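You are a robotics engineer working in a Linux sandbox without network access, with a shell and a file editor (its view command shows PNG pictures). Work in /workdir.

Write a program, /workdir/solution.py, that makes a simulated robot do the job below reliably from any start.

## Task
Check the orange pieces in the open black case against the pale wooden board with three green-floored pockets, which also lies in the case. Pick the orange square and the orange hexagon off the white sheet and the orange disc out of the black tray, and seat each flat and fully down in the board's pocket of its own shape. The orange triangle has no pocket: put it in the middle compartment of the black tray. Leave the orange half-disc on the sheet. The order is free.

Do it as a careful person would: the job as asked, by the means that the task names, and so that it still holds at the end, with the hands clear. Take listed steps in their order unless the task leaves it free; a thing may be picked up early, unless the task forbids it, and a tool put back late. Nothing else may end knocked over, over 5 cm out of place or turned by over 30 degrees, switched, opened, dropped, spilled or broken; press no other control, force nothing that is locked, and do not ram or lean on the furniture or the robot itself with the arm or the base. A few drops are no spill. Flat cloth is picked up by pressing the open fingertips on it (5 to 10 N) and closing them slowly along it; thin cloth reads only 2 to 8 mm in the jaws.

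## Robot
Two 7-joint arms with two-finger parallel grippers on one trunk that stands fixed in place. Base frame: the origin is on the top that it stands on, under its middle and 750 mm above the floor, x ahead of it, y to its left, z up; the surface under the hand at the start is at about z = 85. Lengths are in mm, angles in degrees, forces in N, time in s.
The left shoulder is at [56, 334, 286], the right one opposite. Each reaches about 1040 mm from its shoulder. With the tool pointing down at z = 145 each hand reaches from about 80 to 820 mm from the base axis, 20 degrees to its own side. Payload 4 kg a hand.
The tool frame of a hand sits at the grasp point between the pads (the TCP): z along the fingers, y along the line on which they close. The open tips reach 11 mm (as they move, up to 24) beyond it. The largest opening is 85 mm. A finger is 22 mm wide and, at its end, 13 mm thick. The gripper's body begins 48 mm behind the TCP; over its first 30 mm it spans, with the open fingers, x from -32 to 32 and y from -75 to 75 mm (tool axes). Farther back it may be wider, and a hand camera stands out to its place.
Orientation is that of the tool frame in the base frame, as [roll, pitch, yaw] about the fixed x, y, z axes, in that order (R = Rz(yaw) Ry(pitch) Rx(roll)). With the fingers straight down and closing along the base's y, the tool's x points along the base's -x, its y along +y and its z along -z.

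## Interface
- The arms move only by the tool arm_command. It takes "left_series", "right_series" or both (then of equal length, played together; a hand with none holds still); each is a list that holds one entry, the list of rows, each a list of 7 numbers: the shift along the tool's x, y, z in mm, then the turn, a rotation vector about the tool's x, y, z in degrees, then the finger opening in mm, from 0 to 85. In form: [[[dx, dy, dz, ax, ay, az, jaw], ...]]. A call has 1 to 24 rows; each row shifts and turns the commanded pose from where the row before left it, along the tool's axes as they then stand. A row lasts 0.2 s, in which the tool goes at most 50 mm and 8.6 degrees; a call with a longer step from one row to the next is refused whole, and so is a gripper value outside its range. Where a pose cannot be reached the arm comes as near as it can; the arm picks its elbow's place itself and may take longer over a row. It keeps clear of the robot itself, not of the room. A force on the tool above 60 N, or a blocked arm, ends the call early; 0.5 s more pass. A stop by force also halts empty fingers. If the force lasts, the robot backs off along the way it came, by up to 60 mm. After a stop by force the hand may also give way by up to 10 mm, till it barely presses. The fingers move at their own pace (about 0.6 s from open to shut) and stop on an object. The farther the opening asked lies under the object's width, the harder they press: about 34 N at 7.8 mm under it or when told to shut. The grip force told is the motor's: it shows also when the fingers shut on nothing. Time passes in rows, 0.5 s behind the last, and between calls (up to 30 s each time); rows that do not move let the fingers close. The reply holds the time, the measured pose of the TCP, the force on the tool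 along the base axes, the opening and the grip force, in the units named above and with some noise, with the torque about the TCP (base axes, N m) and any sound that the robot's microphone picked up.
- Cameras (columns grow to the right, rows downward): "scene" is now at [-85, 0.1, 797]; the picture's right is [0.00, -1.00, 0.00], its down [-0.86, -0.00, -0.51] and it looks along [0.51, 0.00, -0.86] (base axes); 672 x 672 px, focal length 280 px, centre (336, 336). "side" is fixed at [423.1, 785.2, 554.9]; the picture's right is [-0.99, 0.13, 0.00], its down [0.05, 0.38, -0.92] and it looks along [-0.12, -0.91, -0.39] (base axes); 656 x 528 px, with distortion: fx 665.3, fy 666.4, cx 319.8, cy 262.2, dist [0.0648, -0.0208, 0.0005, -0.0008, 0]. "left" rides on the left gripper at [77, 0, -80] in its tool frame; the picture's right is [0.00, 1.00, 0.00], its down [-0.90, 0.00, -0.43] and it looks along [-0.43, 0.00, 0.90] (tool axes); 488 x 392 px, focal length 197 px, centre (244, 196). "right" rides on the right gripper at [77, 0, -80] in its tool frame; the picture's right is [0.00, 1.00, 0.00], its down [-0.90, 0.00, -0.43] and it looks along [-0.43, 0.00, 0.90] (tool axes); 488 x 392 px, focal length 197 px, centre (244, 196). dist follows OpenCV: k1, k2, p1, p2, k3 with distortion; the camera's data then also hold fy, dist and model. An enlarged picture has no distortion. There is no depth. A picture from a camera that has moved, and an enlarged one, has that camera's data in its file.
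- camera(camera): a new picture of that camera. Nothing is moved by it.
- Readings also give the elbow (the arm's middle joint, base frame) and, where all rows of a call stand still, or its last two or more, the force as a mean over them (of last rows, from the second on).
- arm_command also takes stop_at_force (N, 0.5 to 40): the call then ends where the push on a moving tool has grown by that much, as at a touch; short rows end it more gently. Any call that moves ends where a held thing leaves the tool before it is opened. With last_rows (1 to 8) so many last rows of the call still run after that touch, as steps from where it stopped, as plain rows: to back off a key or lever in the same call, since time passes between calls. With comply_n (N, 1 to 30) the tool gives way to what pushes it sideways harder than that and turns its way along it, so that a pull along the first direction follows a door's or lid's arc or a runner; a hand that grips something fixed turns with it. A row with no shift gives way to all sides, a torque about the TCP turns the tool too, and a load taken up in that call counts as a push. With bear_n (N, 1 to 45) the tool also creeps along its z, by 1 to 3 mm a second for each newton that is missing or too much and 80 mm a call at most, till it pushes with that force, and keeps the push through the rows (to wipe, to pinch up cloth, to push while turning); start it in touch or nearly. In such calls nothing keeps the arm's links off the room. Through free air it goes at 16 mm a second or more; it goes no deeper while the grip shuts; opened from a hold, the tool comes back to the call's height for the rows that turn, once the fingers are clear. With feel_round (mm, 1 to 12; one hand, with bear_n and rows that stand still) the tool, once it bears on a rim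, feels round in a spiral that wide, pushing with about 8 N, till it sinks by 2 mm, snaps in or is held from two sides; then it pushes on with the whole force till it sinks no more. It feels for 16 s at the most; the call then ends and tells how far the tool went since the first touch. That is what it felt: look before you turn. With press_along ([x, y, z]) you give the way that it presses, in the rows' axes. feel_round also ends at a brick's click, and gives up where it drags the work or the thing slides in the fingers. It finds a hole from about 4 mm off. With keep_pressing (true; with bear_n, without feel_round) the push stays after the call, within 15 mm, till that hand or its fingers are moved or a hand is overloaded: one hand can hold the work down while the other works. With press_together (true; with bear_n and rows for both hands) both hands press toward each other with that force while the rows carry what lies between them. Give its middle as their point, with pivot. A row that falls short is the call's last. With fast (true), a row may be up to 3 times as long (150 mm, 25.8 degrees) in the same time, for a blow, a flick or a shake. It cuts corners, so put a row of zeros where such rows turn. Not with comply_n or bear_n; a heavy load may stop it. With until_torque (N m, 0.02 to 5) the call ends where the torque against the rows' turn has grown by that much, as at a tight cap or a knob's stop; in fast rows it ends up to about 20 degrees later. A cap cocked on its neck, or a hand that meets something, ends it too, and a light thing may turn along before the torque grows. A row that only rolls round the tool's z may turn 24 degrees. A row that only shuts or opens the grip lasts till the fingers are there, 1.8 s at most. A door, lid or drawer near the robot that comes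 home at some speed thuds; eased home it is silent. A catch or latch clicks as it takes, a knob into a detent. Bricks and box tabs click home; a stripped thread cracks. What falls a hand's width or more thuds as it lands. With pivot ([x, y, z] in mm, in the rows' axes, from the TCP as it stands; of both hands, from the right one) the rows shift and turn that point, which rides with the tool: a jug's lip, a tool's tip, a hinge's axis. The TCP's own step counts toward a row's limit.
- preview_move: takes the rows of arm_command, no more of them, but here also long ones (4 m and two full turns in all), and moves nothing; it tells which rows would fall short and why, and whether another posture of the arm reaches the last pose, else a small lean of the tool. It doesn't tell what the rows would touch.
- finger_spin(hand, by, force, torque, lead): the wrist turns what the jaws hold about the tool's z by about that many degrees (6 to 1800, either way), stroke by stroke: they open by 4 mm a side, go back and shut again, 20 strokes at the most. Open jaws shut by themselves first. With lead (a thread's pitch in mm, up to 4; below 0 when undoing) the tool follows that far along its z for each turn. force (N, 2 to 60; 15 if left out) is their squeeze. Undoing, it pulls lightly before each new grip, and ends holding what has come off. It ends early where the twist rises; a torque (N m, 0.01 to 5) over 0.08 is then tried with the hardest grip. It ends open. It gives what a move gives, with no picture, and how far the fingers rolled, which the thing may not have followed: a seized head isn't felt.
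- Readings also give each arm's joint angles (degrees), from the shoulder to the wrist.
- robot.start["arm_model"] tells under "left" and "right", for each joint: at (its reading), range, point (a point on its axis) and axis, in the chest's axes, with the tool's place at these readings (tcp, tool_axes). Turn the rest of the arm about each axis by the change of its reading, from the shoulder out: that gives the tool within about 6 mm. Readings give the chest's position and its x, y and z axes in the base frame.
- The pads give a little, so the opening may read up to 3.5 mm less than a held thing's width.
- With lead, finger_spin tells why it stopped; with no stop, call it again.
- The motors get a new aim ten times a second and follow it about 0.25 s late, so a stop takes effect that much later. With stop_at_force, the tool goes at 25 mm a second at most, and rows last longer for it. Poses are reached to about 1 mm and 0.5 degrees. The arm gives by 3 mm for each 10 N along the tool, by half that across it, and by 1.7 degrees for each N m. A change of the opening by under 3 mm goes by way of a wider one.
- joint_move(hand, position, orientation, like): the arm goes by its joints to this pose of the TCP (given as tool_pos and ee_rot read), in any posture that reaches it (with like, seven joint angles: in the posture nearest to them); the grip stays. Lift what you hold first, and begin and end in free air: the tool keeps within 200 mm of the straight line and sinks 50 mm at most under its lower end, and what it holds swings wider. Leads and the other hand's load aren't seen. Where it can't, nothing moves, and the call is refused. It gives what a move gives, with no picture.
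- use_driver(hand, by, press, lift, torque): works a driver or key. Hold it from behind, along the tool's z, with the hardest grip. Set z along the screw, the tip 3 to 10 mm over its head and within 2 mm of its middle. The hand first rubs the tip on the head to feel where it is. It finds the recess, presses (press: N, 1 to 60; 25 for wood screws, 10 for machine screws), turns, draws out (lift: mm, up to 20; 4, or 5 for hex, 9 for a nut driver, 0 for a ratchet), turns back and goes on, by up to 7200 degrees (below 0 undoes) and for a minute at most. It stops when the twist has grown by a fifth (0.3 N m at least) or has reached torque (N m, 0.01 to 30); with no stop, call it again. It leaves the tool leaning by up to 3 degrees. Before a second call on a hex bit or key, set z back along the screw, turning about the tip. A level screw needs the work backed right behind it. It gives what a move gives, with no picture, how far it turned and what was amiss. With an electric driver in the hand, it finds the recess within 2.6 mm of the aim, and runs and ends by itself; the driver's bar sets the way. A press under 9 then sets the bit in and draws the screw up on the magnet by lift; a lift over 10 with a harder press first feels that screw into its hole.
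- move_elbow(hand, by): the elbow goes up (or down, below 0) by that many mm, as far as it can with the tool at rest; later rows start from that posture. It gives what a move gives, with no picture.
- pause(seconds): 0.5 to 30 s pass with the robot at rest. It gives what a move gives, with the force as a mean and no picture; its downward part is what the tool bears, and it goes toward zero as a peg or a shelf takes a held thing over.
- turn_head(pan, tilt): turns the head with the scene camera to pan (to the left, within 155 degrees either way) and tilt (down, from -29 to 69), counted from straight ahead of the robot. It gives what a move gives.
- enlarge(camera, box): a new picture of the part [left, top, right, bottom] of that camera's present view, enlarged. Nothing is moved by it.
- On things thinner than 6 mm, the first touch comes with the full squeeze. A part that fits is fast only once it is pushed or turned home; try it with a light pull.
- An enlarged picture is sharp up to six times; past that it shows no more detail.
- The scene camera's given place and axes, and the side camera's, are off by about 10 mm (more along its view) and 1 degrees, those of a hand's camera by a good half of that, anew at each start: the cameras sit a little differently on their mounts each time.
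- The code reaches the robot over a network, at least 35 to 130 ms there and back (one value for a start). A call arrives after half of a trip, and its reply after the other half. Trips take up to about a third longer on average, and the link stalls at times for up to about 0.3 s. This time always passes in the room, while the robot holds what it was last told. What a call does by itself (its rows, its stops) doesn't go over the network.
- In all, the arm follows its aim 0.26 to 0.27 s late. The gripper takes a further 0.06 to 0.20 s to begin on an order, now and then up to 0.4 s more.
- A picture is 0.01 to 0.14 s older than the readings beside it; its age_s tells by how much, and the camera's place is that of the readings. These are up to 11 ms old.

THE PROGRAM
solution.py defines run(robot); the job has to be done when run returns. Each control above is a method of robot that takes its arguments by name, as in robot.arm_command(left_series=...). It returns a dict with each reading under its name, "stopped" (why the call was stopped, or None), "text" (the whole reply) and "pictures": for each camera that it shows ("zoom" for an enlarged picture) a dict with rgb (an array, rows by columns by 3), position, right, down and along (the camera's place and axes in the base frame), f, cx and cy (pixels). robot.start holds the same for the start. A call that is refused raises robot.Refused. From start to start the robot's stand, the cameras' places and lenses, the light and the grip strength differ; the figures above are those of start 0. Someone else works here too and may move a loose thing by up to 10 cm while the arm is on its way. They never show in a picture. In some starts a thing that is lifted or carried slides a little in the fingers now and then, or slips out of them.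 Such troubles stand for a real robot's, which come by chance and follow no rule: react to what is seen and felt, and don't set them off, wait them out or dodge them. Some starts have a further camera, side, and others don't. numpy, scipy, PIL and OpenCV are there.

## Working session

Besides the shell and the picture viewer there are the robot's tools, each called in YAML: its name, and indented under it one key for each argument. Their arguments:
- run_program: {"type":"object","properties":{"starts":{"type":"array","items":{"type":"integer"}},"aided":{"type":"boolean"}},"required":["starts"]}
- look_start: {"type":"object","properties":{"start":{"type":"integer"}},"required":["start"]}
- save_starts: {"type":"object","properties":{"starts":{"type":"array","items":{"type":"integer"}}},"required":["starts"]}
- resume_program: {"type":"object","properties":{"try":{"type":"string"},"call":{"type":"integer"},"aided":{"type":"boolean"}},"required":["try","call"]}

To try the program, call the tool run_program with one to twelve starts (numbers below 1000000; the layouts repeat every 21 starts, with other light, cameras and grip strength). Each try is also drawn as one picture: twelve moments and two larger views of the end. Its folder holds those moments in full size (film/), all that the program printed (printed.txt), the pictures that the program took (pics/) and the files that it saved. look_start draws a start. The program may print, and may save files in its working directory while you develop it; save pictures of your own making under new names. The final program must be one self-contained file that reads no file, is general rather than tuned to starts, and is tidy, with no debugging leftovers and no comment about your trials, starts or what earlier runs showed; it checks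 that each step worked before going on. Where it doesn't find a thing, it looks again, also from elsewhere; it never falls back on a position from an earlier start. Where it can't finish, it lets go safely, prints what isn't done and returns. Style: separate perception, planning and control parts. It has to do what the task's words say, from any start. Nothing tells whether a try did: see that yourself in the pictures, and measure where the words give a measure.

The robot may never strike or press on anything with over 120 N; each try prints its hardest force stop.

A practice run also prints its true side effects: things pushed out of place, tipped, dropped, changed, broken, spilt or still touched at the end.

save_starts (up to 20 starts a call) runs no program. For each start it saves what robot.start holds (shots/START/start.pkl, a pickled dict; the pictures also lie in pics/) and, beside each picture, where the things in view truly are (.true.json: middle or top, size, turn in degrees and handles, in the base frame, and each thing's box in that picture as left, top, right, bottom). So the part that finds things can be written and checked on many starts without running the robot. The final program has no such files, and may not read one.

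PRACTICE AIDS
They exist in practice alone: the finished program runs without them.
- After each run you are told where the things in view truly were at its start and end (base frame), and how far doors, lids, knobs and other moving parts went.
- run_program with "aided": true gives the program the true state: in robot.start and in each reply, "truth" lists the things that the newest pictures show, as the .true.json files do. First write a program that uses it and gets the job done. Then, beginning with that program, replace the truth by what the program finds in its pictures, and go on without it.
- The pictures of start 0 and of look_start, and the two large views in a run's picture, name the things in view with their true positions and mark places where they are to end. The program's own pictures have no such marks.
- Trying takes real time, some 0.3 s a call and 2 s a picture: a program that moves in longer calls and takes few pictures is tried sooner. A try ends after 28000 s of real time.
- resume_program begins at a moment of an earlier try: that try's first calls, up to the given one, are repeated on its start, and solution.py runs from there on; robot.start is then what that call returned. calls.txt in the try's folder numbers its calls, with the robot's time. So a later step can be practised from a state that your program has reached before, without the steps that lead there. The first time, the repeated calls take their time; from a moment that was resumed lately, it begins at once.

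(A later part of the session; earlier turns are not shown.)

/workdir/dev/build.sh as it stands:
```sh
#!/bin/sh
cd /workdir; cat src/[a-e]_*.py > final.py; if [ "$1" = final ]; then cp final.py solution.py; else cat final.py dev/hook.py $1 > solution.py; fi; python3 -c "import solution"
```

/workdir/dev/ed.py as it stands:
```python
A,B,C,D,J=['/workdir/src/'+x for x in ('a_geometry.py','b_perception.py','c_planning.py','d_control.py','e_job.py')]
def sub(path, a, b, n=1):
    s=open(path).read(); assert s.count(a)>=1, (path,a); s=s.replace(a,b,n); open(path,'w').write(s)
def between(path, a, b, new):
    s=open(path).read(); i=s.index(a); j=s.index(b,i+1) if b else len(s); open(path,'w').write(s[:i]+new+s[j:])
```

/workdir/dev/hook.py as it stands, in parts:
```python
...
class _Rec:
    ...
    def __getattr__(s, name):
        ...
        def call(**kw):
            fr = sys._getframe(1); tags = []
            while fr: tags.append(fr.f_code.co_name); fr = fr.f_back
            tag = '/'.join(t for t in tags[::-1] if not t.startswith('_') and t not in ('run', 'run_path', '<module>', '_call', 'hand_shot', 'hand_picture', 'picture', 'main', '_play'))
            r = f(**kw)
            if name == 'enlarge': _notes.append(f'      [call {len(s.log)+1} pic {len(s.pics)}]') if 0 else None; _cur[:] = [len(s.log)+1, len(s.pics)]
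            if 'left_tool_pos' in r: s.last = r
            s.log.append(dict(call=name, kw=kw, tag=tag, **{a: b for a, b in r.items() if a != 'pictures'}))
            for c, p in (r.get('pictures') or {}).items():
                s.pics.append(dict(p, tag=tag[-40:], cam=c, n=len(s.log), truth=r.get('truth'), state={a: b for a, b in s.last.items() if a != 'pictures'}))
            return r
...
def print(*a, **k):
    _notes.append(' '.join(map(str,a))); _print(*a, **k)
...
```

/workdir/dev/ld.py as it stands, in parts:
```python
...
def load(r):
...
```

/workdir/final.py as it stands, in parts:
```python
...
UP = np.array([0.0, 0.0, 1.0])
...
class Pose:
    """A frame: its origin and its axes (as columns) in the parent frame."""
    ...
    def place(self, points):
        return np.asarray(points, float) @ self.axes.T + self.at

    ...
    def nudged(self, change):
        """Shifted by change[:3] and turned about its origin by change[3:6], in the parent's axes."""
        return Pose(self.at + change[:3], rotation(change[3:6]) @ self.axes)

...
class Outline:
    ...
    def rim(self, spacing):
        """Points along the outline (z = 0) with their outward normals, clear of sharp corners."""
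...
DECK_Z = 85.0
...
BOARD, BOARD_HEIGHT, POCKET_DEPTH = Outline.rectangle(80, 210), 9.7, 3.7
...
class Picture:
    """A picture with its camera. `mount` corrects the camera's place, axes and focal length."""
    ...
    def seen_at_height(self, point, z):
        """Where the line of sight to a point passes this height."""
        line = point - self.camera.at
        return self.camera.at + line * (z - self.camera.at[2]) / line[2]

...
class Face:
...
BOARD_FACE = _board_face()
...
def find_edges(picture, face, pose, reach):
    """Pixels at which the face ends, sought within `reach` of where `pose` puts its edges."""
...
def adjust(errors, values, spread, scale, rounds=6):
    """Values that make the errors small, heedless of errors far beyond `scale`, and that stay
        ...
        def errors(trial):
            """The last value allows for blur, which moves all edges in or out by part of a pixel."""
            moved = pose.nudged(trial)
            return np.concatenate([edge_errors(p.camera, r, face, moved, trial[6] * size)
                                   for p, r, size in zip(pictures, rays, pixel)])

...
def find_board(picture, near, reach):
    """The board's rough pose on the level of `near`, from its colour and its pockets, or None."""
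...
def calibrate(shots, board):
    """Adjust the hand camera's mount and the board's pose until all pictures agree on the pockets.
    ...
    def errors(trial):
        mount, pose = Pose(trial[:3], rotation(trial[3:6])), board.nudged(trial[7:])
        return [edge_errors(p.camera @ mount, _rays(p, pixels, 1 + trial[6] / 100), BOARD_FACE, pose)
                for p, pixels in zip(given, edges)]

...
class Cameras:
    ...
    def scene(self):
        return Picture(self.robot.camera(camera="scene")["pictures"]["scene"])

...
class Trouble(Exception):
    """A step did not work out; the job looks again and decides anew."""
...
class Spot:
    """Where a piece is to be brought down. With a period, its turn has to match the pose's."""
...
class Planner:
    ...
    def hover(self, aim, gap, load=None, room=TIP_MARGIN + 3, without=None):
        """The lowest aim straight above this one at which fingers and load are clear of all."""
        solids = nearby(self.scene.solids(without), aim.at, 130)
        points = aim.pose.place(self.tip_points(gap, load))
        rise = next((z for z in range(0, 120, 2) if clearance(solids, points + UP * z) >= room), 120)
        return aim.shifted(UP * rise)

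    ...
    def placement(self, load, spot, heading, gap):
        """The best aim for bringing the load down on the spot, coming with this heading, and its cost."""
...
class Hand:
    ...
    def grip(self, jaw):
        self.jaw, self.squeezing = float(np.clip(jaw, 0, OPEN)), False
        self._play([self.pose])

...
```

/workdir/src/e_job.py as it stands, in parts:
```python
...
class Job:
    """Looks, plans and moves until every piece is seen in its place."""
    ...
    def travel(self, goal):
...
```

View /workdir/m1.png

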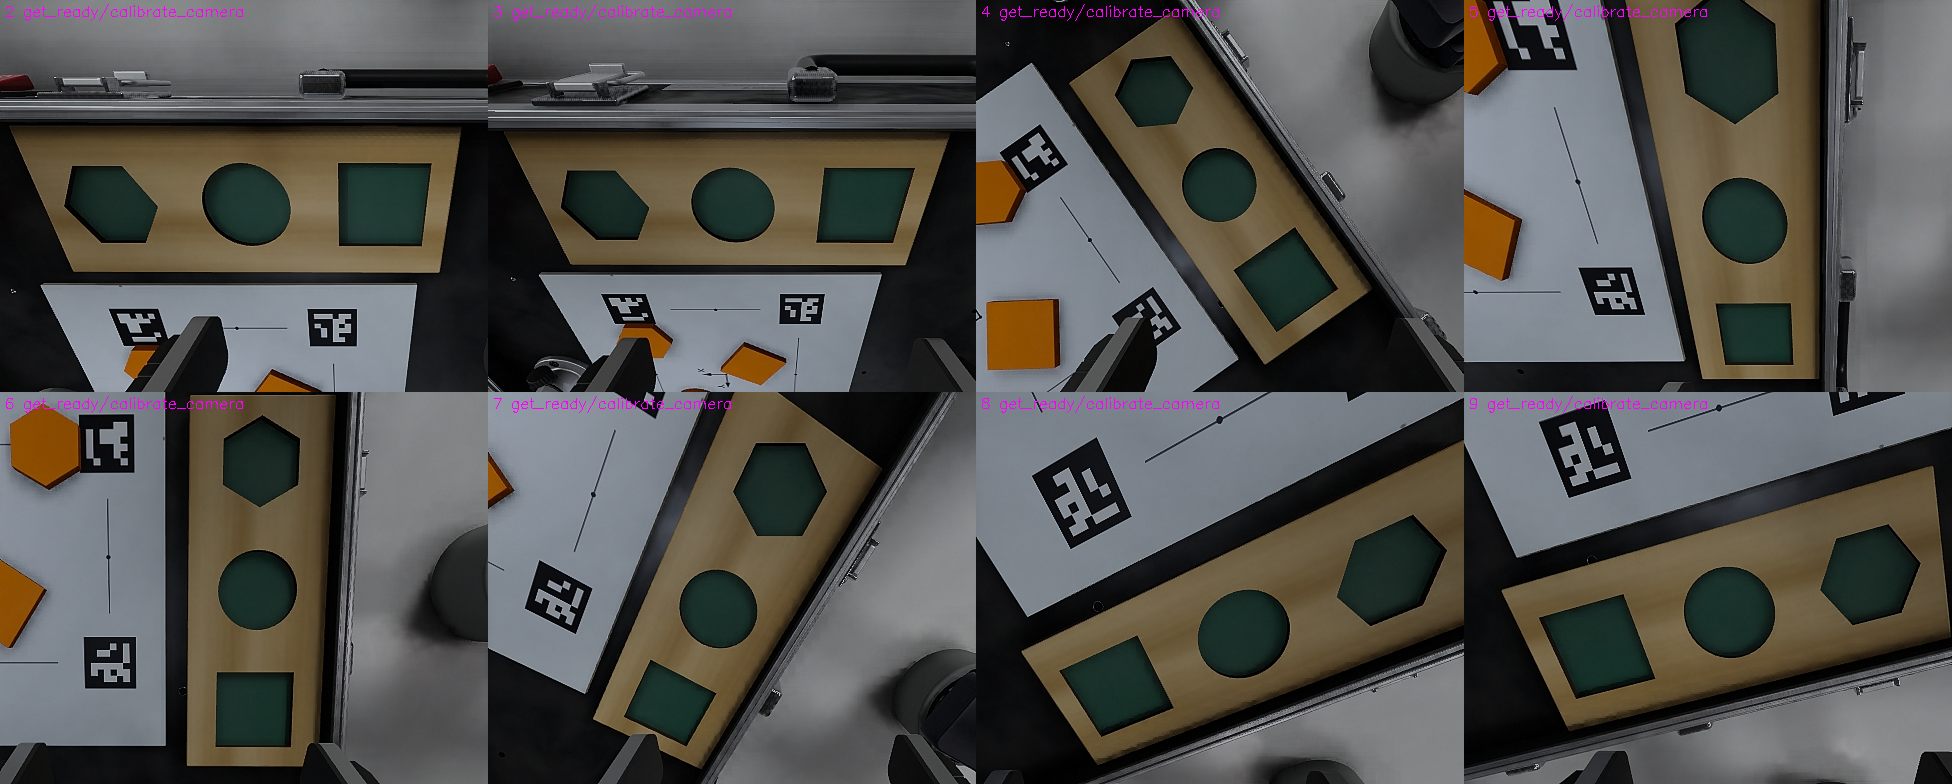

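```bash
cd /workdir && cp -r src dev/src_v2 && cat > dev/t18.py <<'E'
import sys,pickle,glob,time; sys.path.insert(0,'/workdir')
from final import *
for run in sorted(glob.glob('/workdir/runs/01[12]_*')):
    d=pickle.load(open(run+'/out.pkl','rb'))
    shots=[p for p in d['pics'] if p['tag'].endswith('calibrate_camera')]
    sc=Picture(d['pics'][0]); ahead=sc.seen_at_height(sc.camera.place(UP),DECK_Z+BOARD_HEIGHT)
    b=find_board(sc,ahead,400); t=time.time()
    m,bd,s=calibrate(shots,b)
    with np.printoptions(precision=2,suppress=True,linewidth=200): print(run[-7:],m,bd.at,round(bd.yaw,2),np.array(s),round(time.time()-t,1))
E
python3 dev/t18.py
python3 - <<'E'
import sys; sys.path.insert(0,'/workdir/dev')
from ed import *
between(B,'    edges = [find_edges(picture, BOARD_FACE, pose, 1.5)','    marks = BOARD.rim(100)','')
between(B,'    for scale in (2, 0.6):\n        values = adjust(lambda trial','    supports = [np.sum(np.abs(e)','''    for reach in (4, 2, 1):
        edges = [find_edges(Picture(shot, values[:7]), BOARD_FACE, board.nudged(values[7:]), reach)
                 for shot in shots]
        values = adjust(lambda trial: np.concatenate(errors(trial)), values, spread, 0.6 * reach, 3)
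''')
E
sh dev/build.sh; python3 dev/t18.py
```

```text
_start1 [ 4.9  -2.88  6.83 -0.    0.24 -0.02  0.04] [229.33  68.98  95.82] 0.32 [0.99 0.99 1.   1.   1.  ] 2.1
_start3 [ 0.67 -2.85  0.31 -0.62  0.08 -0.86 -0.12] [278.01  19.94  94.24] -0.03 [1.   1.   0.98 1.   0.96 0.91 0.99] 2.8
_start4 [ 1.9   1.12 -0.06  0.04 -0.22 -0.05  0.  ] [228.58  70.64  94.67] -0.21 [1. 1. 1. 1. 1. 1.] 2.1
_start7 [ 2.76 -1.08  9.25 -0.47 -0.45 -0.08 -0.05] [230.04  69.89  94.52] -0.07 [1.   1.   1.   1.   0.99 1.  ] 2.2
start10 [-4.69  1.14 11.3   0.39 -0.28  0.18 -0.03] [229.41  69.28  94.7 ] -0.06 [0.94 1.   1.   0.98 0.96 1.  ] 2.3
start11 [ 0.58  1.82  0.5   0.23 -0.77  0.27 -0.2 ] [228.11  20.09  94.41] 0.06 [1.   1.   0.98 0.96 1.   0.93 1.   1.  ] 3.1
start12 [-2.74 -1.36  6.75 -0.14 -0.18 -0.09 -0.2 ] [278.39  21.45  94.7 ] -0.03 [1.   1.   1.   1.   1.   0.96 1.   1.  ] 3.0
start13 [-1.88 -5.23 -5.47  1.06  0.07  0.62 -0.15] [227.64  69.16  94.51] -0.02 [1.   1.   1.   1.   0.94 0.95 1.   1.  ] 3.3
start14 [-2.88 -2.42 14.91  0.19 -0.17 -0.08 -0.01] [227.73  20.35  94.98] -0.06 [0.59 1.   1.   0.91 0.99 0.99 1.   0.61] 3.2
_start6 [ 0.83 -0.2   5.43  0.52  0.39 -0.07 -0.04] [279.51  20.46  94.89] -0.0 [0.97 1.   0.98 0.9  0.86 0.86 1.   1.  ] 3.2
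_start8 [ 0.42 -4.    3.79 -0.3  -0.08 -0.34 -0.04] [227.71  19.53  94.79] 0.02 [1.   1.   1.   0.92 1.   0.94 1.   1.  ] 3.3
_start9 [ 1.73 -2.09 -4.13 -0.32  0.29  0.07 -0.27] [277.92  19.36  94.65] -0.04 [1.   1.   0.99 1.   1.   0.97 1.   0.99] 4.3
_start1 [ 4.89 -2.89  6.84 -0.    0.24 -0.01  0.04] [229.33  68.98  95.82] 0.32 [0.99 0.99 0.99 1.   1.  ] 2.1
_start3 [ 0.68 -2.86  0.32 -0.62  0.08 -0.86 -0.12] [278.01  19.94  94.24] -0.03 [1.   1.   0.99 1.   0.96 0.91 0.99] 2.9
_start4 [ 1.9   1.14 -0.05  0.04 -0.22 -0.05  0.  ] [228.58  70.64  94.67] -0.21 [1. 1. 1. 1. 1. 1.] 2.3
_start7 [ 2.76 -1.07  9.24 -0.47 -0.45 -0.08 -0.05] [230.04  69.89  94.53] -0.07 [1.   1.   1.   1.   0.99 1.  ] 2.8
start10 [-4.69  1.15 11.3   0.39 -0.28  0.18 -0.02] [229.41  69.28  94.7 ] -0.06 [0.94 1.   1.   0.99 0.96 1.  ] 2.8
start11 [ 0.6   1.82  0.49  0.23 -0.78  0.27 -0.2 ] [228.11  20.09  94.41] 0.06 [1.   1.   0.98 0.97 1.   0.94 1.   1.  ] 3.8
start12 [-2.74 -1.37  6.76 -0.14 -0.18 -0.09 -0.2 ] [278.39  21.45  94.7 ] -0.03 [1.   1.   1.   1.   1.   0.96 1.   1.  ] 3.5
start13 [-1.88 -5.23 -5.46  1.06  0.07  0.62 -0.15] [227.64  69.16  94.51] -0.02 [1.   1.   1.   1.   0.94 0.95 1.   1.  ] 3.5
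start14 [-2.86 -2.33 14.99  0.23 -0.17 -0.08 -0.05] [227.71  20.33  94.97] -0.05 [1.   0.99 1.   0.91 0.99 1.   1.   1.  ] 3.8
_start6 [ 0.83 -0.19  5.43  0.52  0.39 -0.07 -0.05] [279.51  20.46  94.89] -0.0 [0.96 1.   0.98 0.9  0.86 0.86 1.   1.  ] 4.1
_start8 [ 0.42 -4.    3.8  -0.3  -0.08 -0.34 -0.04] [227.71  19.53  94.79] 0.02 [1.   0.98 1.   0.93 0.99 0.94 1.   1.  ] 4.2
_start9 [ 1.73 -2.08 -4.13 -0.32  0.29  0.07 -0.27] [277.92  19.37  94.64] -0.04 [1.   1.   0.99 1.   1.   0.97 1.   0.99] 4.0
```

```bash
cd /workdir && python3 - <<'E'
import pickle,glob
t={}
for s in range(20):
    d=pickle.load(open(f'shots/{s}/start.pkl','rb'))
    t[tuple(round(v) for v in d['left_tool_pos'])]=s
open('dev/stress_head.py','w').write('_STARTS=%r\n'%t)
E
cat > dev/stress_body.py <<'E'
_put=Job.put
def _stress_put(self):
    start=min(_STARTS.items(), key=lambda kv: np.abs(np.subtract(kv[0], self.robot.start['left_tool_pos'])).sum())[1]
    todo=self.__dict__.setdefault('_todo', {k:list(v) for k,v in _SCEN.get(start,{}).items()})
    kind=self.load.kind
    if not todo.get(kind.name): return _put(self)
    frame,x,y,z=todo[kind.name].pop(0)
    base={'tray':self.scene.tray,'board':self.scene.board,'sheet':self.scene.sheet}[frame]
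    spot=Spot(base@Pose((x,y,z)))
    _,aim=self.planner.placement(self.load,spot,self.hand.aim.heading,self.hand.gap)
    if not aim: print('STRESS no aim'); return _put(self)
    self.travel(self.planner.hover(aim,self.hand.gap,self.load,5))
    self.hand.grip(self.hand.gap+10)
    self.load=None
    raise Trouble(f'STRESS drop {kind.name} {frame} {x} {y}')
Job.put=_stress_put
E
cat > dev/scen1.py <<'E'
_SCEN={
 3:{'square':[('board',35,70,8)],'hexagon':[('board',12,-62,8)],'triangle':[('tray',-42,20,6)],'disc':[('tray',-38,60,6)]},
 4:{'square':[('board',8,78,8)],'hexagon':[('board',48,-60,8)],'triangle':[('tray',-49,20,6)],'disc':[('tray',-53,60,6)]},
 6:{'square':[('sheet',-45,-45,12)],'triangle':[('tray',-20,40,6)],'disc':[('tray',-30,48,6)]},
 7:{'hexagon':[('board',0,0,8)],'triangle':[('tray',-30,48,6)],'disc':[('board',5,45,8)]},
 8:{'square':[('board',-30,70,10)],'triangle':[('tray',0,65,0)],'disc':[('board',30,0,8)]},
 9:{'hexagon':[('board',52,-30,8)],'triangle':[('sheet',112,40,10)],'disc':[('tray',-62,40,6)]},
}
E
cat dev/stress_head.py dev/scen1.py dev/stress_body.py > dev/stress.py; sh dev/build.sh dev/stress.py
```

```text
(no output)
```

run_program:
  starts: [3,4,6,7,8,9]
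  aided: true

```text
start 3: the program ran to its end; ended at 914 s after 492 calls; force stops 0; side effects: orange triangle tipped; picture: runs/013_start3/film.png
truly, at the start (base frame, mm): triangle piece middle [510.0, 55.0, 91.0], turned -90.0 degrees; sorting tray middle compartment top [618.0, 2.0, 88.0], turned -90.0 degrees; square piece middle [431.0, 25.0, 91.0], turned -123.0 degrees; shape board square pocket top [279.0, 90.0, 91.0], turned -90.0 degrees; disc piece middle [621.0, 69.0, 92.0], turned -90.0 degrees; shape board disc pocket top [279.0, 20.0, 91.0], turned -90.0 degrees; hexagon piece middle [399.0, -60.0, 91.0], turned -90.0 degrees; shape board hexagon pocket top [279.0, -50.0, 91.0], turned -90.0 degrees; light dimmer middle [472.0, -173.0, 377.0], turned to 0.0 degrees (shut 0.0, open 50.0); dimmer knob middle [489.0, -177.0, 377.0], turned to 180.0 degrees (shut 0.0, open 270.0); focus ring middle [450.0, 0.0, 526.0], turned to 0.0 degrees (shut -60.0, open 60.0); stop button rim middle [289.0, -146.0, 104.0], turned to -0.0 degrees (shut 0.0, open 50.0); emergency stop button middle [289.0, -146.0, 104.0], slid to -0.0 (shut 0.0, open 4.0); black thumb screw middle [428.0, -149.0, 104.0], turned to -0.0 degrees (shut 0.0, open 180.0); barrel plug middle [424.0, 272.0, 91.0], turned -93.0 degrees; black supply lead middle [440.0, 326.0, 111.0]
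truly, at the end (base frame, mm): triangle piece middle [572.0, -3.0, 97.0], turned -85.0 degrees; sorting tray middle compartment top [611.0, 1.0, 88.0], turned -89.0 degrees; square piece middle [277.0, 89.0, 94.0], turned -90.0 degrees; shape board square pocket top [279.0, 90.0, 91.0], turned -90.0 degrees; disc piece middle [280.0, 19.0, 94.0], turned -1.0 degrees; shape board disc pocket top [279.0, 20.0, 91.0], turned -90.0 degrees; hexagon piece middle [278.0, -51.0, 94.0], turned -89.0 degrees; shape board hexagon pocket top [279.0, -50.0, 91.0], turned -90.0 degrees; barrel plug middle [424.0, 272.0, 91.0], turned -93.0 degrees; ribbon cable middle [478.0, 280.0, 92.0], turned to 0.0 degrees (shut -70.0, open 70.0); black supply lead middle [440.0, 326.0, 111.0]; red supply lead middle [435.0, 327.0, 109.0]; ribbon cable middle [471.0, 336.0, 119.0], turned to 0.0 degrees (shut -70.0, open 70.0); ribbon cable middle [486.0, 326.0, 107.0], turned to -0.0 degrees (shut -70.0, open 70.0); ribbon cable middle [500.0, 371.0, 121.0], turned to 0.0 degrees (shut -70.0, open 70.0); white sheet middle [445.0, -1.0, 87.0], turned -89.0 degrees
truly, parts that move: light dimmer turns from 0 (shut) to 50 (open) degrees: 0 at the start, 0 to 0 on the way, 0 at the end; dimmer knob turns from 0 (shut) to 270 (open) degrees: 180 at the start, 180 to 180 on the way, 180 at the end; focus ring turns from -60 (shut) to 60 (open) degrees: 0 at the start, 0 to 0 on the way, 0 at the end; stop button rim turns from 0 (shut) to 50 (open) degrees: -0 at the start, -0 to -0 on the way, -0 at the end; emergency stop button slides from 0 (shut) to 4 (open) mm: -0 at the start, -0 to -0 on the way, -0 at the end; black thumb screw turns from 0 (shut) to 180 (open) degrees: -0 at the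 start, -0 to -0 on the way, -0 at the end; ribbon cable turns from -70 (shut) to 70 (open) degrees: 0 at the start, 0 to 0 on the way, 0 at the end; ribbon cable turns from -70 (shut) to 70 (open) degrees: -0 at the start, -0 to -0 on the way, -0 at the end
Looking again: STRESS drop square board 35 70.
Looking again: STRESS drop hexagon board 12 -62.
Looking again: STRESS drop triangle tray -42 20.
Looking again: STRESS drop disc tray -38 60.
Looking again: the left arm was stopped: stopped in row 6 (left hand): the force on the tool changed by as much as was asked; the commanded pose now lies on the row's line, as far along as the tool got.
Looking again: the left arm was stopped: stopped in row 6 (left hand): the force on the tool changed by as much as was asked; the commanded pose now lies on the row's line, as far along as the tool got.
Looking again: the left arm was stopped: stopped in row 6 (left hand): the force on the tool changed by as much as was asked; the commanded pose now lies on the row's line, as far along as the tool got.
Not done: triangle not in place.
cpu 161 time 913.6 calls 492 pics 122

start 4: the program ran to its end; ended at 786 s after 446 calls; force stops 0; side effects: orange triangle tipped; picture: runs/013_start4/film.png
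truly, at the start (base frame, mm): triangle piece middle [460.0, 105.0, 91.0], turned -90.0 degrees; sorting tray middle compartment top [568.0, 52.0, 88.0], turned -90.0 degrees; square piece middle [381.0, 75.0, 91.0], turned -123.0 degrees; shape board square pocket top [229.0, 140.0, 91.0], turned -90.0 degrees; disc piece middle [571.0, 119.0, 92.0], turned -90.0 degrees; shape board disc pocket top [229.0, 70.0, 91.0], turned -90.0 degrees; hexagon piece middle [349.0, -10.0, 91.0], turned -90.0 degrees; shape board hexagon pocket top [229.0, 0.0, 91.0], turned -90.0 degrees; dimmer knob middle [439.0, -127.0, 377.0], turned to 180.0 degrees (shut 0.0, open 270.0); light dimmer middle [422.0, -123.0, 377.0], turned to 0.0 degrees (shut 0.0, open 50.0); focus ring middle [400.0, 50.0, 526.0], turned to 0.0 degrees (shut -60.0, open 60.0); black thumb screw middle [378.0, -99.0, 104.0], turned to -0.0 degrees (shut 0.0, open 180.0); case monitor middle [708.0, 126.0, 318.0], turned to -0.0 degrees (shut 0.0, open 24.0); semicircle piece middle [437.0, 26.0, 91.0], turned 37.0 degrees; black sorting tray middle [568.0, 52.0, 101.0], turned -90.0 degrees; barrel plug middle [374.0, 322.0, 91.0], turned -93.0 degrees
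truly, at the end (base frame, mm): triangle piece middle [563.0, 47.0, 92.0], turned -150.0 degrees; sorting tray middle compartment top [568.0, 52.0, 88.0], turned -90.0 degrees; square piece middle [229.0, 139.0, 94.0], turned 0.0 degrees; shape board square pocket top [229.0, 140.0, 91.0], turned -90.0 degrees; disc piece middle [227.0, 70.0, 94.0], turned -152.0 degrees; shape board disc pocket top [229.0, 70.0, 91.0], turned -90.0 degrees; hexagon piece middle [228.0, 1.0, 94.0], turned -90.0 degrees; shape board hexagon pocket top [228.0, 0.0, 91.0], turned -90.0 degrees; barrel plug middle [374.0, 322.0, 91.0], turned -93.0 degrees; ribbon cable middle [428.0, 330.0, 92.0], turned to 0.0 degrees (shut -70.0, open 70.0); black supply lead middle [390.0, 376.0, 111.0]; red supply lead middle [385.0, 377.0, 109.0]; ribbon cable middle [421.0, 386.0, 119.0], turned to 0.0 degrees (shut -70.0, open 70.0); ribbon cable middle [436.0, 376.0, 107.0], turned to -0.0 degrees (shut -70.0, open 70.0); light dimmer middle [422.0, -123.0, 377.0], turned to 0.0 degrees (shut 0.0, open 50.0); ribbon cable middle [450.0, 421.0, 121.0], turned to 0.0 degrees (shut -70.0, open 70.0)
truly, parts that move: dimmer knob turns from 0 (shut) to 270 (open) degrees: 180 at the start, 180 to 180 on the way, 180 at the end; light dimmer turns from 0 (shut) to 50 (open) degrees: 0 at the start, 0 to 0 on the way, 0 at the end; focus ring turns from -60 (shut) to 60 (open) degrees: 0 at the start, 0 to 0 on the way, 0 at the end; black thumb screw turns from 0 (shut) to 180 (open) degrees: -0 at the start, -0 to -0 on the way, -0 at the end; case monitor turns from 0 (shut) to 24 (open) degrees: -0 at the start, -0 to -0 on the way, -0 at the end; ribbon cable turns from -70 (shut) to 70 (open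) degrees: 0 at the start, 0 to 0 on the way, 0 at the end; ribbon cable turns from -70 (shut) to 70 (open) degrees: 0 at the start, 0 to 0 on the way, 0 at the end; ribbon cable turns from -70 (shut) to 70 (open) degrees: -0 at the start, -0 to -0 on the way, -0 at the end
Looking again: STRESS drop square board 8 78.
Looking again: the square is not where it was expected.
Looking again: STRESS drop hexagon board 48 -60.
Looking again: the fingers did not get down beside the hexagon.
Looking again: STRESS drop triangle tray -49 20.
STRESS no aim
Looking again: the fingers did not get down beside the hexagon.
Looking again: the fingers did not get down beside the hexagon.
Looking again: the fingers did not get down beside the hexagon.
Done: all four pieces are in place.
cpu 109 time 786.4 calls 446 pics 105

start 6: the program ran to its end; ended at 471 s after 264 calls; force stops 0; side effects: orange triangle tipped; picture: runs/013_start6/film.png
truly, at the start (base frame, mm): triangle piece middle [510.0, 55.0, 91.0], turned -90.0 degrees; sorting tray middle compartment top [618.0, 2.0, 88.0], turned -90.0 degrees; square piece middle [431.0, 25.0, 91.0], turned -123.0 degrees; shape board square pocket top [279.0, 90.0, 91.0], turned -90.0 degrees; disc piece middle [621.0, 69.0, 92.0], turned -90.0 degrees; shape board disc pocket top [279.0, 20.0, 91.0], turned -90.0 degrees; hexagon piece middle [399.0, -60.0, 91.0], turned -90.0 degrees; shape board hexagon pocket top [279.0, -50.0, 91.0], turned -90.0 degrees; light dimmer middle [472.0, -173.0, 377.0], turned to 0.0 degrees (shut 0.0, open 50.0); dimmer knob middle [489.0, -177.0, 377.0], turned to 180.0 degrees (shut 0.0, open 270.0); focus ring middle [450.0, 0.0, 526.0], turned to 0.0 degrees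 (shut -60.0, open 60.0); barrel plug middle [424.0, 272.0, 91.0], turned -93.0 degrees; stop button rim middle [289.0, -146.0, 104.0], turned to -0.0 degrees (shut 0.0, open 50.0); emergency stop button middle [289.0, -146.0, 104.0], slid to -0.0 (shut 0.0, open 4.0); black supply lead middle [440.0, 326.0, 111.0]; red supply lead middle [435.0, 327.0, 109.0]
truly, at the end (base frame, mm): triangle piece middle [579.0, 79.0, 97.0], turned 90.0 degrees; sorting tray middle compartment top [618.0, 2.0, 88.0], turned -90.0 degrees; square piece middle [279.0, 91.0, 94.0], turned 0.0 degrees; shape board square pocket top [278.0, 90.0, 91.0], turned -90.0 degrees; disc piece middle [588.0, 49.0, 119.0], turned -92.0 degrees; shape board disc pocket top [278.0, 20.0, 91.0], turned -90.0 degrees; hexagon piece middle [279.0, -50.0, 94.0], turned -89.0 degrees; shape board hexagon pocket top [278.0, -50.0, 91.0], turned -90.0 degrees; capture key middle [286.0, -319.0, 26.0], slid to -0.0 (shut 0.0, open 3.0); teach key middle [286.0, -353.0, 26.0], slid to -0.0 (shut 0.0, open 3.0); stop button rim middle [289.0, -146.0, 104.0], turned to -0.0 degrees (shut 0.0, open 50.0); emergency stop button middle [289.0, -146.0, 104.0], slid to -0.0 (shut 0.0, open 4.0); calibrate key middle [286.0, -387.0, 26.0], slid to -0.0 (shut 0.0, open 3.0); keypad cord middle [282.0, -250.0, 10.0]; vision keypad middle [300.0, -370.0, 12.0], turned -90.0 degrees; black thumb screw middle [428.0, -149.0, 104.0], turned to -0.0 degrees (shut 0.0, open 180.0)
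truly, parts that move: light dimmer turns from 0 (shut) to 50 (open) degrees: 0 at the start, 0 to 0 on the way, 0 at the end; dimmer knob turns from 0 (shut) to 270 (open) degrees: 180 at the start, 180 to 180 on the way, 180 at the end; focus ring turns from -60 (shut) to 60 (open) degrees: 0 at the start, 0 to 0 on the way, 0 at the end; stop button rim turns from 0 (shut) to 50 (open) degrees: -0 at the start, -0 to -0 on the way, -0 at the end; emergency stop button slides from 0 (shut) to 4 (open) mm: -0 at the start, -0 to -0 on the way, -0 at the end; ribbon cable turns from -70 (shut) to 70 (open) degrees: 0 at the start, 0 to 0 on the way, 0 at the end; ribbon cable turns from -70 (shut) to 70 (open) degrees: 0 at the start, 0 to 0 on the way, 0 at the end; ribbon cable turns from -70 (shut) to 70 (open) degrees: -0 at the start, -0 to -0 on the way, -0 at the end
Looking again: STRESS drop square sheet -45 -45.
Looking again: STRESS drop triangle tray -20 40.
Looking again: STRESS drop disc tray -30 48.
Looking again: the left arm fell short of its aim.
Looking again: no clear way for the arm.
Looking again: no clear way for the arm.
Looking again: no clear way for the arm.
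Looking again: no clear way for the arm.
Looking again: no clear way for the arm.
Looking again: no clear way for the arm.
Looking again: no clear way for the arm.
Looking again: no clear way for the arm.
Looking again: no clear way for the arm.
Looking again: no clear way for the arm.
Looking again: no clear way for the arm.
Looking again: no clear way for the arm.
Looking again: no clear way for the arm.
Looking again: no clear way for the arm.
Looking again: no clear way for the arm.
Looking again: no clear way for the arm.
Looking again: no clear way for the arm.
Looking again: no clear way for the arm.
Looking again: no clear way for the arm.
Looking again: no clear way for the arm.
Looking again: no clear way for the arm.
Looking again: no clear way for the arm.
Looking again: no clear way for the arm.
Looking again: no clear way for the arm.
Looking again: no clear way for the arm.
Looking again: no clear way for the arm.
Looking again: no clear way for the arm.
Looking again: no clear way for the arm.
Looking again: no clear way for the arm.
Looking again: no clear way for the arm.
Looking again: no clear way for the arm.
Looking again: no clear way for the arm.
Looking again: no clear way for the arm.
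Looking again: no clear way for the arm.
Looking again: no clear way for the arm.
Looking again: no clear way for the arm.
While drawing back: no clear way for the arm.
Not done: hexagon, triangle, disc not in place.
cpu 277 time 471.0 calls 264 pics 67

start 7: the program ran to its end; ended at 2379 s after 1260 calls; force stops 0; side effects: orange triangle tipped; picture: runs/013_start7/film.png
truly, at the start (base frame, mm): triangle piece middle [460.0, 105.0, 91.0], turned -90.0 degrees; sorting tray middle compartment top [568.0, 52.0, 88.0], turned -90.0 degrees; square piece middle [381.0, 75.0, 91.0], turned -123.0 degrees; shape board square pocket top [229.0, 140.0, 91.0], turned -90.0 degrees; disc piece middle [571.0, 119.0, 92.0], turned -90.0 degrees; shape board disc pocket top [229.0, 70.0, 91.0], turned -90.0 degrees; hexagon piece middle [349.0, -10.0, 91.0], turned -90.0 degrees; shape board hexagon pocket top [229.0, 0.0, 91.0], turned -90.0 degrees; dimmer knob middle [439.0, -127.0, 377.0], turned to 180.0 degrees (shut 0.0, open 270.0); light dimmer middle [422.0, -123.0, 377.0], turned to 0.0 degrees (shut 0.0, open 50.0); ribbon cable middle [450.0, 421.0, 121.0], turned to 0.0 degrees (shut -70.0, open 70.0); ribbon cable middle [421.0, 386.0, 119.0], turned to 0.0 degrees (shut -70.0, open 70.0); ribbon cable middle [436.0, 376.0, 107.0], turned to -0.0 degrees (shut -70.0, open 70.0); black supply lead middle [390.0, 376.0, 111.0]; red supply lead middle [385.0, 377.0, 109.0]; ribbon cable middle [428.0, 330.0, 92.0], turned to 0.0 degrees (shut -70.0, open 70.0)
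truly, at the end (base frame, mm): triangle piece middle [533.0, 139.0, 105.0], turned 169.0 degrees; sorting tray middle compartment top [568.0, 52.0, 88.0], turned -90.0 degrees; square piece middle [228.0, 147.0, 94.0], turned -180.0 degrees; shape board square pocket top [229.0, 148.0, 91.0], turned -89.0 degrees; disc piece middle [231.0, 78.0, 99.0], turned -152.0 degrees; shape board disc pocket top [230.0, 78.0, 91.0], turned -89.0 degrees; hexagon piece middle [230.0, 77.0, 94.0], turned 154.0 degrees; shape board hexagon pocket top [230.0, 8.0, 91.0], turned -89.0 degrees; barrel plug middle [374.0, 322.0, 91.0], turned -93.0 degrees; ribbon cable middle [428.0, 330.0, 92.0], turned to 0.0 degrees (shut -70.0, open 70.0); black supply lead middle [390.0, 376.0, 111.0]; red supply lead middle [385.0, 377.0, 109.0]; ribbon cable middle [421.0, 386.0, 119.0], turned to 0.0 degrees (shut -70.0, open 70.0); ribbon cable middle [436.0, 376.0, 107.0], turned to -0.0 degrees (shut -70.0, open 70.0); dimmer knob middle [439.0, -127.0, 377.0], turned to 180.0 degrees (shut 0.0, open 270.0); light dimmer middle [422.0, -123.0, 377.0], turned to 0.0 degrees (shut 0.0, open 50.0)
truly, parts that move: dimmer knob turns from 0 (shut) to 270 (open) degrees: 180 at the start, 180 to 180 on the way, 180 at the end; light dimmer turns from 0 (shut) to 50 (open) degrees: 0 at the start, 0 to 0 on the way, 0 at the end; ribbon cable turns from -70 (shut) to 70 (open) degrees: 0 at the start, 0 to 0 on the way, 0 at the end; ribbon cable turns from -70 (shut) to 70 (open) degrees: 0 at the start, 0 to 0 on the way, 0 at the end; ribbon cable turns from -70 (shut) to 70 (open) degrees: -0 at the start, -0 to -0 on the way, -0 at the end; ribbon cable turns from -70 (shut) to 70 (open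) degrees: 0 at the start, 0 to 0 on the way, 0 at the end; carrying handle turns from 0 (shut) to 90 (open) degrees: -0 at the start, -0 to -0 on the way, -0 at the end; right latch lever turns from 0 (shut) to 110 (open) degrees: -0 at the start, -0 to -0 on the way, -0 at the end
Looking again: STRESS drop hexagon board 0 0.
Looking again: the fingers did not get hold of the hexagon.
Looking again: STRESS drop triangle tray -30 48.
Looking again: the left arm was stopped: stopped in row 5 (left hand): the force on the tool changed by as much as was asked; the commanded pose now lies on the row's line, as far along as the tool got.
Looking again: the left arm was stopped: stopped in row 5 (left hand): the force on the tool changed by as much as was asked; the commanded pose now lies on the row's line, as far along as the tool got.
Looking again: the fingers did not get hold of the hexagon.
Looking again: the fingers did not get hold of the hexagon.
Looking again: the left arm was stopped: stopped in row 5 (left hand): the force on the tool changed by as much as was asked; the commanded pose now lies on the row's line, as far along as the tool got.
Looking again: STRESS drop disc board 5 45.
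Looking again: the fingers did not get hold of the hexagon.
Looking again: the fingers did not get hold of the hexagon.
Looking again: the disc is not where it was expected.
Looking again: the disc did not settle in its place.
Looking again: the disc did not settle in its place.
Looking again: the disc is not where it was expected.
Looking again: the fingers did not get hold of the hexagon.
Looking again: the fingers did not get hold of the hexagon.
Looking again: the fingers did not get hold of the hexagon.
Looking again: the fingers did not get hold of the hexagon.
Looking again: the disc is not where it was expected.
Looking again: the disc did not settle in its place.
Not done: hexagon, triangle, disc not in place.
cpu 417 time 2378.7 calls 1260 pics 332

start 8: the program ran to its end; ended at 499 s after 286 calls; force stops 0; side effects: none; picture: runs/013_start8/film.png
truly, at the start (base frame, mm): triangle piece middle [460.0, 55.0, 91.0], turned -90.0 degrees; sorting tray middle compartment top [568.0, 2.0, 88.0], turned -90.0 degrees; square piece middle [381.0, 25.0, 91.0], turned -123.0 degrees; shape board square pocket top [229.0, 90.0, 91.0], turned -90.0 degrees; disc piece middle [571.0, 69.0, 92.0], turned -90.0 degrees; shape board disc pocket top [229.0, 20.0, 91.0], turned -90.0 degrees; hexagon piece middle [349.0, -60.0, 91.0], turned -90.0 degrees; shape board hexagon pocket top [229.0, -50.0, 91.0], turned -90.0 degrees; dimmer knob middle [439.0, -177.0, 377.0], turned to 180.0 degrees (shut 0.0, open 270.0); light dimmer middle [422.0, -173.0, 377.0], turned to 0.0 degrees (shut 0.0, open 50.0); black thumb screw middle [378.0, -149.0, 104.0], turned to -0.0 degrees (shut 0.0, open 180.0); focus ring middle [400.0, 0.0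, 526.0], turned to 0.0 degrees (shut -60.0, open 60.0); ribbon cable middle [421.0, 336.0, 119.0], turned to 0.0 degrees (shut -70.0, open 70.0); black supply lead middle [390.0, 326.0, 111.0]; black sorting tray middle [568.0, 2.0, 101.0], turned -90.0 degrees; ribbon cable middle [428.0, 280.0, 92.0], turned to 0.0 degrees (shut -70.0, open 70.0)
truly, at the end (base frame, mm): triangle piece middle [220.0, 17.0, 99.0], turned -150.0 degrees; sorting tray middle compartment top [568.0, 2.0, 88.0], turned -90.0 degrees; square piece middle [228.0, 90.0, 94.0], turned -180.0 degrees; shape board square pocket top [229.0, 90.0, 91.0], turned -90.0 degrees; disc piece middle [228.0, 20.0, 94.0], turned -93.0 degrees; shape board disc pocket top [229.0, 20.0, 91.0], turned -90.0 degrees; hexagon piece middle [230.0, -51.0, 94.0], turned -90.0 degrees; shape board hexagon pocket top [229.0, -50.0, 91.0], turned -90.0 degrees; barrel plug middle [374.0, 272.0, 91.0], turned -93.0 degrees; ribbon cable middle [428.0, 280.0, 92.0], turned to 0.0 degrees (shut -70.0, open 70.0); black supply lead middle [390.0, 326.0, 111.0]; red supply lead middle [385.0, 327.0, 109.0]; ribbon cable middle [421.0, 336.0, 119.0], turned to 0.0 degrees (shut -70.0, open 70.0); ribbon cable middle [436.0, 326.0, 107.0], turned to -0.0 degrees (shut -70.0, open 70.0); dimmer knob middle [439.0, -177.0, 377.0], turned to 180.0 degrees (shut 0.0, open 270.0); light dimmer middle [422.0, -173.0, 377.0], turned to 0.0 degrees (shut 0.0, open 50.0)
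truly, parts that move: dimmer knob turns from 0 (shut) to 270 (open) degrees: 180 at the start, 180 to 180 on the way, 180 at the end; light dimmer turns from 0 (shut) to 50 (open) degrees: 0 at the start, 0 to 0 on the way, 0 at the end; black thumb screw turns from 0 (shut) to 180 (open) degrees: -0 at the start, -0 to -0 on the way, -0 at the end; focus ring turns from -60 (shut) to 60 (open) degrees: 0 at the start, 0 to 0 on the way, 0 at the end; ribbon cable turns from -70 (shut) to 70 (open) degrees: 0 at the start, 0 to 0 on the way, 0 at the end; ribbon cable turns from -70 (shut) to 70 (open) degrees: 0 at the start, 0 to 0 on the way, 0 at the end; ribbon cable turns from -70 (shut) to 70 (open) degrees: -0 at the start, -0 to -0 on the way, -0 at the end; ribbon cable turns from -70 (shut) to 70 (open) degrees: 0 at the start, 0 to 0 on the way, 0 at the end
Looking again: STRESS drop square board -30 70.
Looking again: STRESS drop triangle tray 0 65.
Looking again: STRESS drop disc board 30 0.
Not done: triangle not in place.
cpu 68 time 499.4 calls 286 pics 72

start 9: the program ran to its end; ended at 397 s after 236 calls; force stops 0; side effects: orange triangle tipped; picture: runs/013_start9/film.png
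truly, at the start (base frame, mm): triangle piece middle [510.0, 55.0, 91.0], turned -90.0 degrees; sorting tray middle compartment top [618.0, 2.0, 88.0], turned -90.0 degrees; square piece middle [431.0, 25.0, 91.0], turned -123.0 degrees; shape board square pocket top [279.0, 90.0, 91.0], turned -90.0 degrees; disc piece middle [621.0, 69.0, 92.0], turned -90.0 degrees; shape board disc pocket top [279.0, 20.0, 91.0], turned -90.0 degrees; hexagon piece middle [399.0, -60.0, 91.0], turned -90.0 degrees; shape board hexagon pocket top [279.0, -50.0, 91.0], turned -90.0 degrees; light dimmer middle [472.0, -173.0, 377.0], turned to 0.0 degrees (shut 0.0, open 50.0); focus ring middle [450.0, 0.0, 526.0], turned to 0.0 degrees (shut -60.0, open 60.0); barrel plug middle [424.0, 272.0, 91.0], turned -93.0 degrees; black supply lead middle [440.0, 326.0, 111.0]; red supply lead middle [435.0, 327.0, 109.0]; ribbon cable middle [478.0, 280.0, 92.0], turned to 0.0 degrees (shut -70.0, open 70.0); ribbon cable middle [471.0, 336.0, 119.0], turned to 0.0 degrees (shut -70.0, open 70.0); ribbon cable middle [486.0, 326.0, 107.0], turned to -0.0 degrees (shut -70.0, open 70.0)
truly, at the end (base frame, mm): triangle piece middle [622.0, 3.0, 92.0], turned 30.0 degrees; sorting tray middle compartment top [618.0, 2.0, 88.0], turned -90.0 degrees; square piece middle [279.0, 89.0, 94.0], turned -180.0 degrees; shape board square pocket top [279.0, 89.0, 91.0], turned -90.0 degrees; disc piece middle [280.0, 19.0, 94.0], turned -31.0 degrees; shape board disc pocket top [279.0, 19.0, 91.0], turned -90.0 degrees; hexagon piece middle [278.0, -51.0, 94.0], turned -90.0 degrees; shape board hexagon pocket top [279.0, -51.0, 91.0], turned -90.0 degrees; barrel plug middle [424.0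, 272.0, 91.0], turned -93.0 degrees; ribbon cable middle [478.0, 280.0, 92.0], turned to 0.0 degrees (shut -70.0, open 70.0); black supply lead middle [440.0, 326.0, 111.0]; red supply lead middle [435.0, 327.0, 109.0]; ribbon cable middle [471.0, 336.0, 119.0], turned to 0.0 degrees (shut -70.0, open 70.0); ribbon cable middle [486.0, 326.0, 107.0], turned to -0.0 degrees (shut -70.0, open 70.0); ribbon cable middle [500.0, 371.0, 121.0], turned to 0.0 degrees (shut -70.0, open 70.0); light dimmer middle [472.0, -173.0, 377.0], turned to 0.0 degrees (shut 0.0, open 50.0)
truly, parts that move: light dimmer turns from 0 (shut) to 50 (open) degrees: 0 at the start, 0 to 0 on the way, 0 at the end; focus ring turns from -60 (shut) to 60 (open) degrees: 0 at the start, 0 to 0 on the way, 0 at the end; ribbon cable turns from -70 (shut) to 70 (open) degrees: 0 at the start, 0 to 0 on the way, 0 at the end; ribbon cable turns from -70 (shut) to 70 (open) degrees: 0 at the start, 0 to 0 on the way, 0 at the end; ribbon cable turns from -70 (shut) to 70 (open) degrees: -0 at the start, -0 to -0 on the way, -0 at the end; ribbon cable turns from -70 (shut) to 70 (open) degrees: 0 at the start, 0 to 0 on the way, 0 at the end; carrying handle turns from 0 (shut) to 90 (open) degrees: -0 at the start, -0 to -0 on the way, -0 at the end; right latch lever turns from 0 (shut) to 110 (open) degrees: -0 at the start, -0 to -0 on the way, -0 at the end
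Looking again: STRESS drop hexagon board 52 -30.
Looking again: the hexagon is not where it was expected.
Looking again: STRESS drop triangle sheet 112 40.
STRESS no aim
Done: all four pieces are in place.
cpu 61 time 396.8 calls 236 pics 63
```

```bash
cd /workdir && grep -n -v "board \[\|sheet \[\|half-disc\|square\|hexagon" runs/013_start3/notes.txt | cut -c1-130 | sed -n 1,90p
```

```text
2: 33/9   cal [ 0.7 -2.3  0.1 -0.5  0.1 -0.9 -0.3] [278.1  20.   94.8] 0.01 [1.  1.  1.  0.9 1.  0.9 1.  1. ]
5: 48/13  tray [617.4   1.4 117. ] 0.52
7: 48/13    disc [620.8  68.5  93. ] -2.28 0.0 False
9: 48/13    triangle [509.6  59.4  93. ] 90.11 0.0 False
13: 51/14     floor 87.97 87.9 [ 0.2 -1.2  1.6]
14: 51/14     gap 41.2 41.0 [-0.2, 0.4, 0.1] [ 0.1 -1.1  0.2]
19: 74/19  tray [617.4   1.4 117. ] 0.52
20: 74/19    disc [620.9  68.3  93. ] 2.08 0.0 False
22: 74/19    triangle [509.9  59.6  93. ] 90.18 0.0 False
27: 80/20     floor 94.66 94.59 [ 0.6 -1.3  1.8]
28: 80/20     gap 41.5 41.0 [-0.3, -0.3, -0.8] [ 0.4 -1.2  0.2]
33: 96/24     down True [1.5 0.2 0.7] -0.62
37:102/26     floor 87.97 88.08 [0.7 1.1 1.3]
38:102/26     gap 37.6 38.0 [0.0, 1.0, -0.2] [0.6 1.  0.2]
43:128/31  tray [618.1   1.4 117. ] 0.52
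44:128/31    disc [621.2  68.3  93. ] -0.54 0.0 False
46:128/31    triangle [509.9  59.5  92.9] 90.27 0.0 False
53:145/35     floor 94.66 94.54 [-0.1  0.2  1.5]
54:145/35     gap 37.8 38.09 [1.0, -1.3, 0.4] [-0.2 -0.  -0.3]
59:164/39     down True [0.  0.7 2.1] -0.99
61:167/40  GRASP triangle 240.27 -10 0 10
62:172/41     look triangle [509.7  59.7  92.9] 90.09 0.01 1.0
63:172/41     floor 87.97 87.91 [-0.4 -0.3  1.1]
64:172/41     gap 31.8 31.65 [-0.2, 0.7, -0.6] [-0.4 -0.7 -0.8]
65:179/42     look triangle [510.5  58.6 104. ] 90.13 0.27 1.0
66:Looking again: STRESS drop triangle tray -42 20.
69:197/46  tray [617.6   0.7 117. ] 0.52
70:197/46    disc [621.2  68.2  93. ] -0.57 0.0 False
74:201/48  inspected [576.8   0.7  93. ] 2 []
75:221/53  GRASP disc 270.52 0 2 7
76:227/54     look disc [620.9  68.9  93. ] 6.06 0.01 0.83
77:227/54     floor 87.97 89.01 [ 0.1  0.1 -0. ]
78:227/54     gap 40.7 41.07 [-1.0, 0.4, 0.9] [ 0.4  0.2 -0.5]
79:235/55     look disc [618.6  67.7 127.6] 6.96 0.63 1.0
80:Looking again: STRESS drop disc tray -38 60.
83:252/59  tray [617.1   1.4 117. ] 0.52
87:252/59    disc [608.8  70.2  93.2] 20.31 0.0 False
88:256/61  inspected [575.4   2.4  93. ] 2 []
89:260/63  inspected [593.4   0.9  93. ] 2 []
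90:280/68  GRASP disc 180.52 0 1 6
91:287/69     look disc [609.6  70.2  93.2] 32.69 0.02 1.0
92:Looking again: the left arm was stopped: stopped in row 6 (left hand): the force on the tool changed by as much as was asked; t
95:303/73  tray [617.8   1.4 117. ] 0.52
99:303/73    disc [609.   70.3  93.2] 14.0 0.0 False
100:307/75  inspected [576.8  -0.5  93. ] 2 []
101:326/80  GRASP disc 225.52 0 0 7
102:332/81     look disc [609.3  70.5  93.2] 9.54 0.01 1.0
103:Looking again: the left arm was stopped: stopped in row 6 (left hand): the force on the tool changed by as much as was asked; 
106:349/85  tray [617.3   0.9 117. ] 0.52
110:349/85    disc [608.5  69.8  93.2] 5.68 0.0 False
111:353/87  inspected [575.3  -0.5  93. ] 2 []
112:373/92  GRASP disc 315.52 0 -2 10
113:381/93     look disc [608.   70.3  93.2] -0.9 0.01 1.0
114:Looking again: the left arm was stopped: stopped in row 6 (left hand): the force on the tool changed by as much as was asked; 
117:398/97  tray [617.3  -0.3 117. ] 0.52
121:398/97    disc [608.9  69.1  93.2] 9.52 0.0 False
122:402/99  inspected [575.4  -0.4  93. ] 2 []
123:423/104 GRASP disc 270.52 -10 2 10
124:428/105    look disc [608.6  69.3  93.2] -15.25 0.01 1.0
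125:428/105    floor 88.21 88.89 [-0.1  1.   1. ]
126:428/105    gap 40.9 41.03 [0.2, 0.2, -0.1] [ 0.4  0.8 -1.3]
127:435/106    look disc [606.7  69.9 128.9] -15.27 0.69 1.0
128:441/107    look disc [279.8  20.9 108.7] 48.26 0.62 0.86
130:447/109    look disc [279.1  19.4  96.4] 47.4 0.17 1.0
131:447/109    down True [-0.5  0.3  3.4] -1.2
132:450/110    look disc [279.5  18.9  95.8] 33.36 0.03 1.0
135:465/114 tray [610.8   0.8 117. ] 1.85
137:465/114   disc [280.   18.8  95.9] 2.95 0.0 True
140:469/116 inspected [569.2   1.1  93. ] 2 []
141:Not done: triangle not in place.
142:cpu 161 time 913.6 calls 492 pics 122
```

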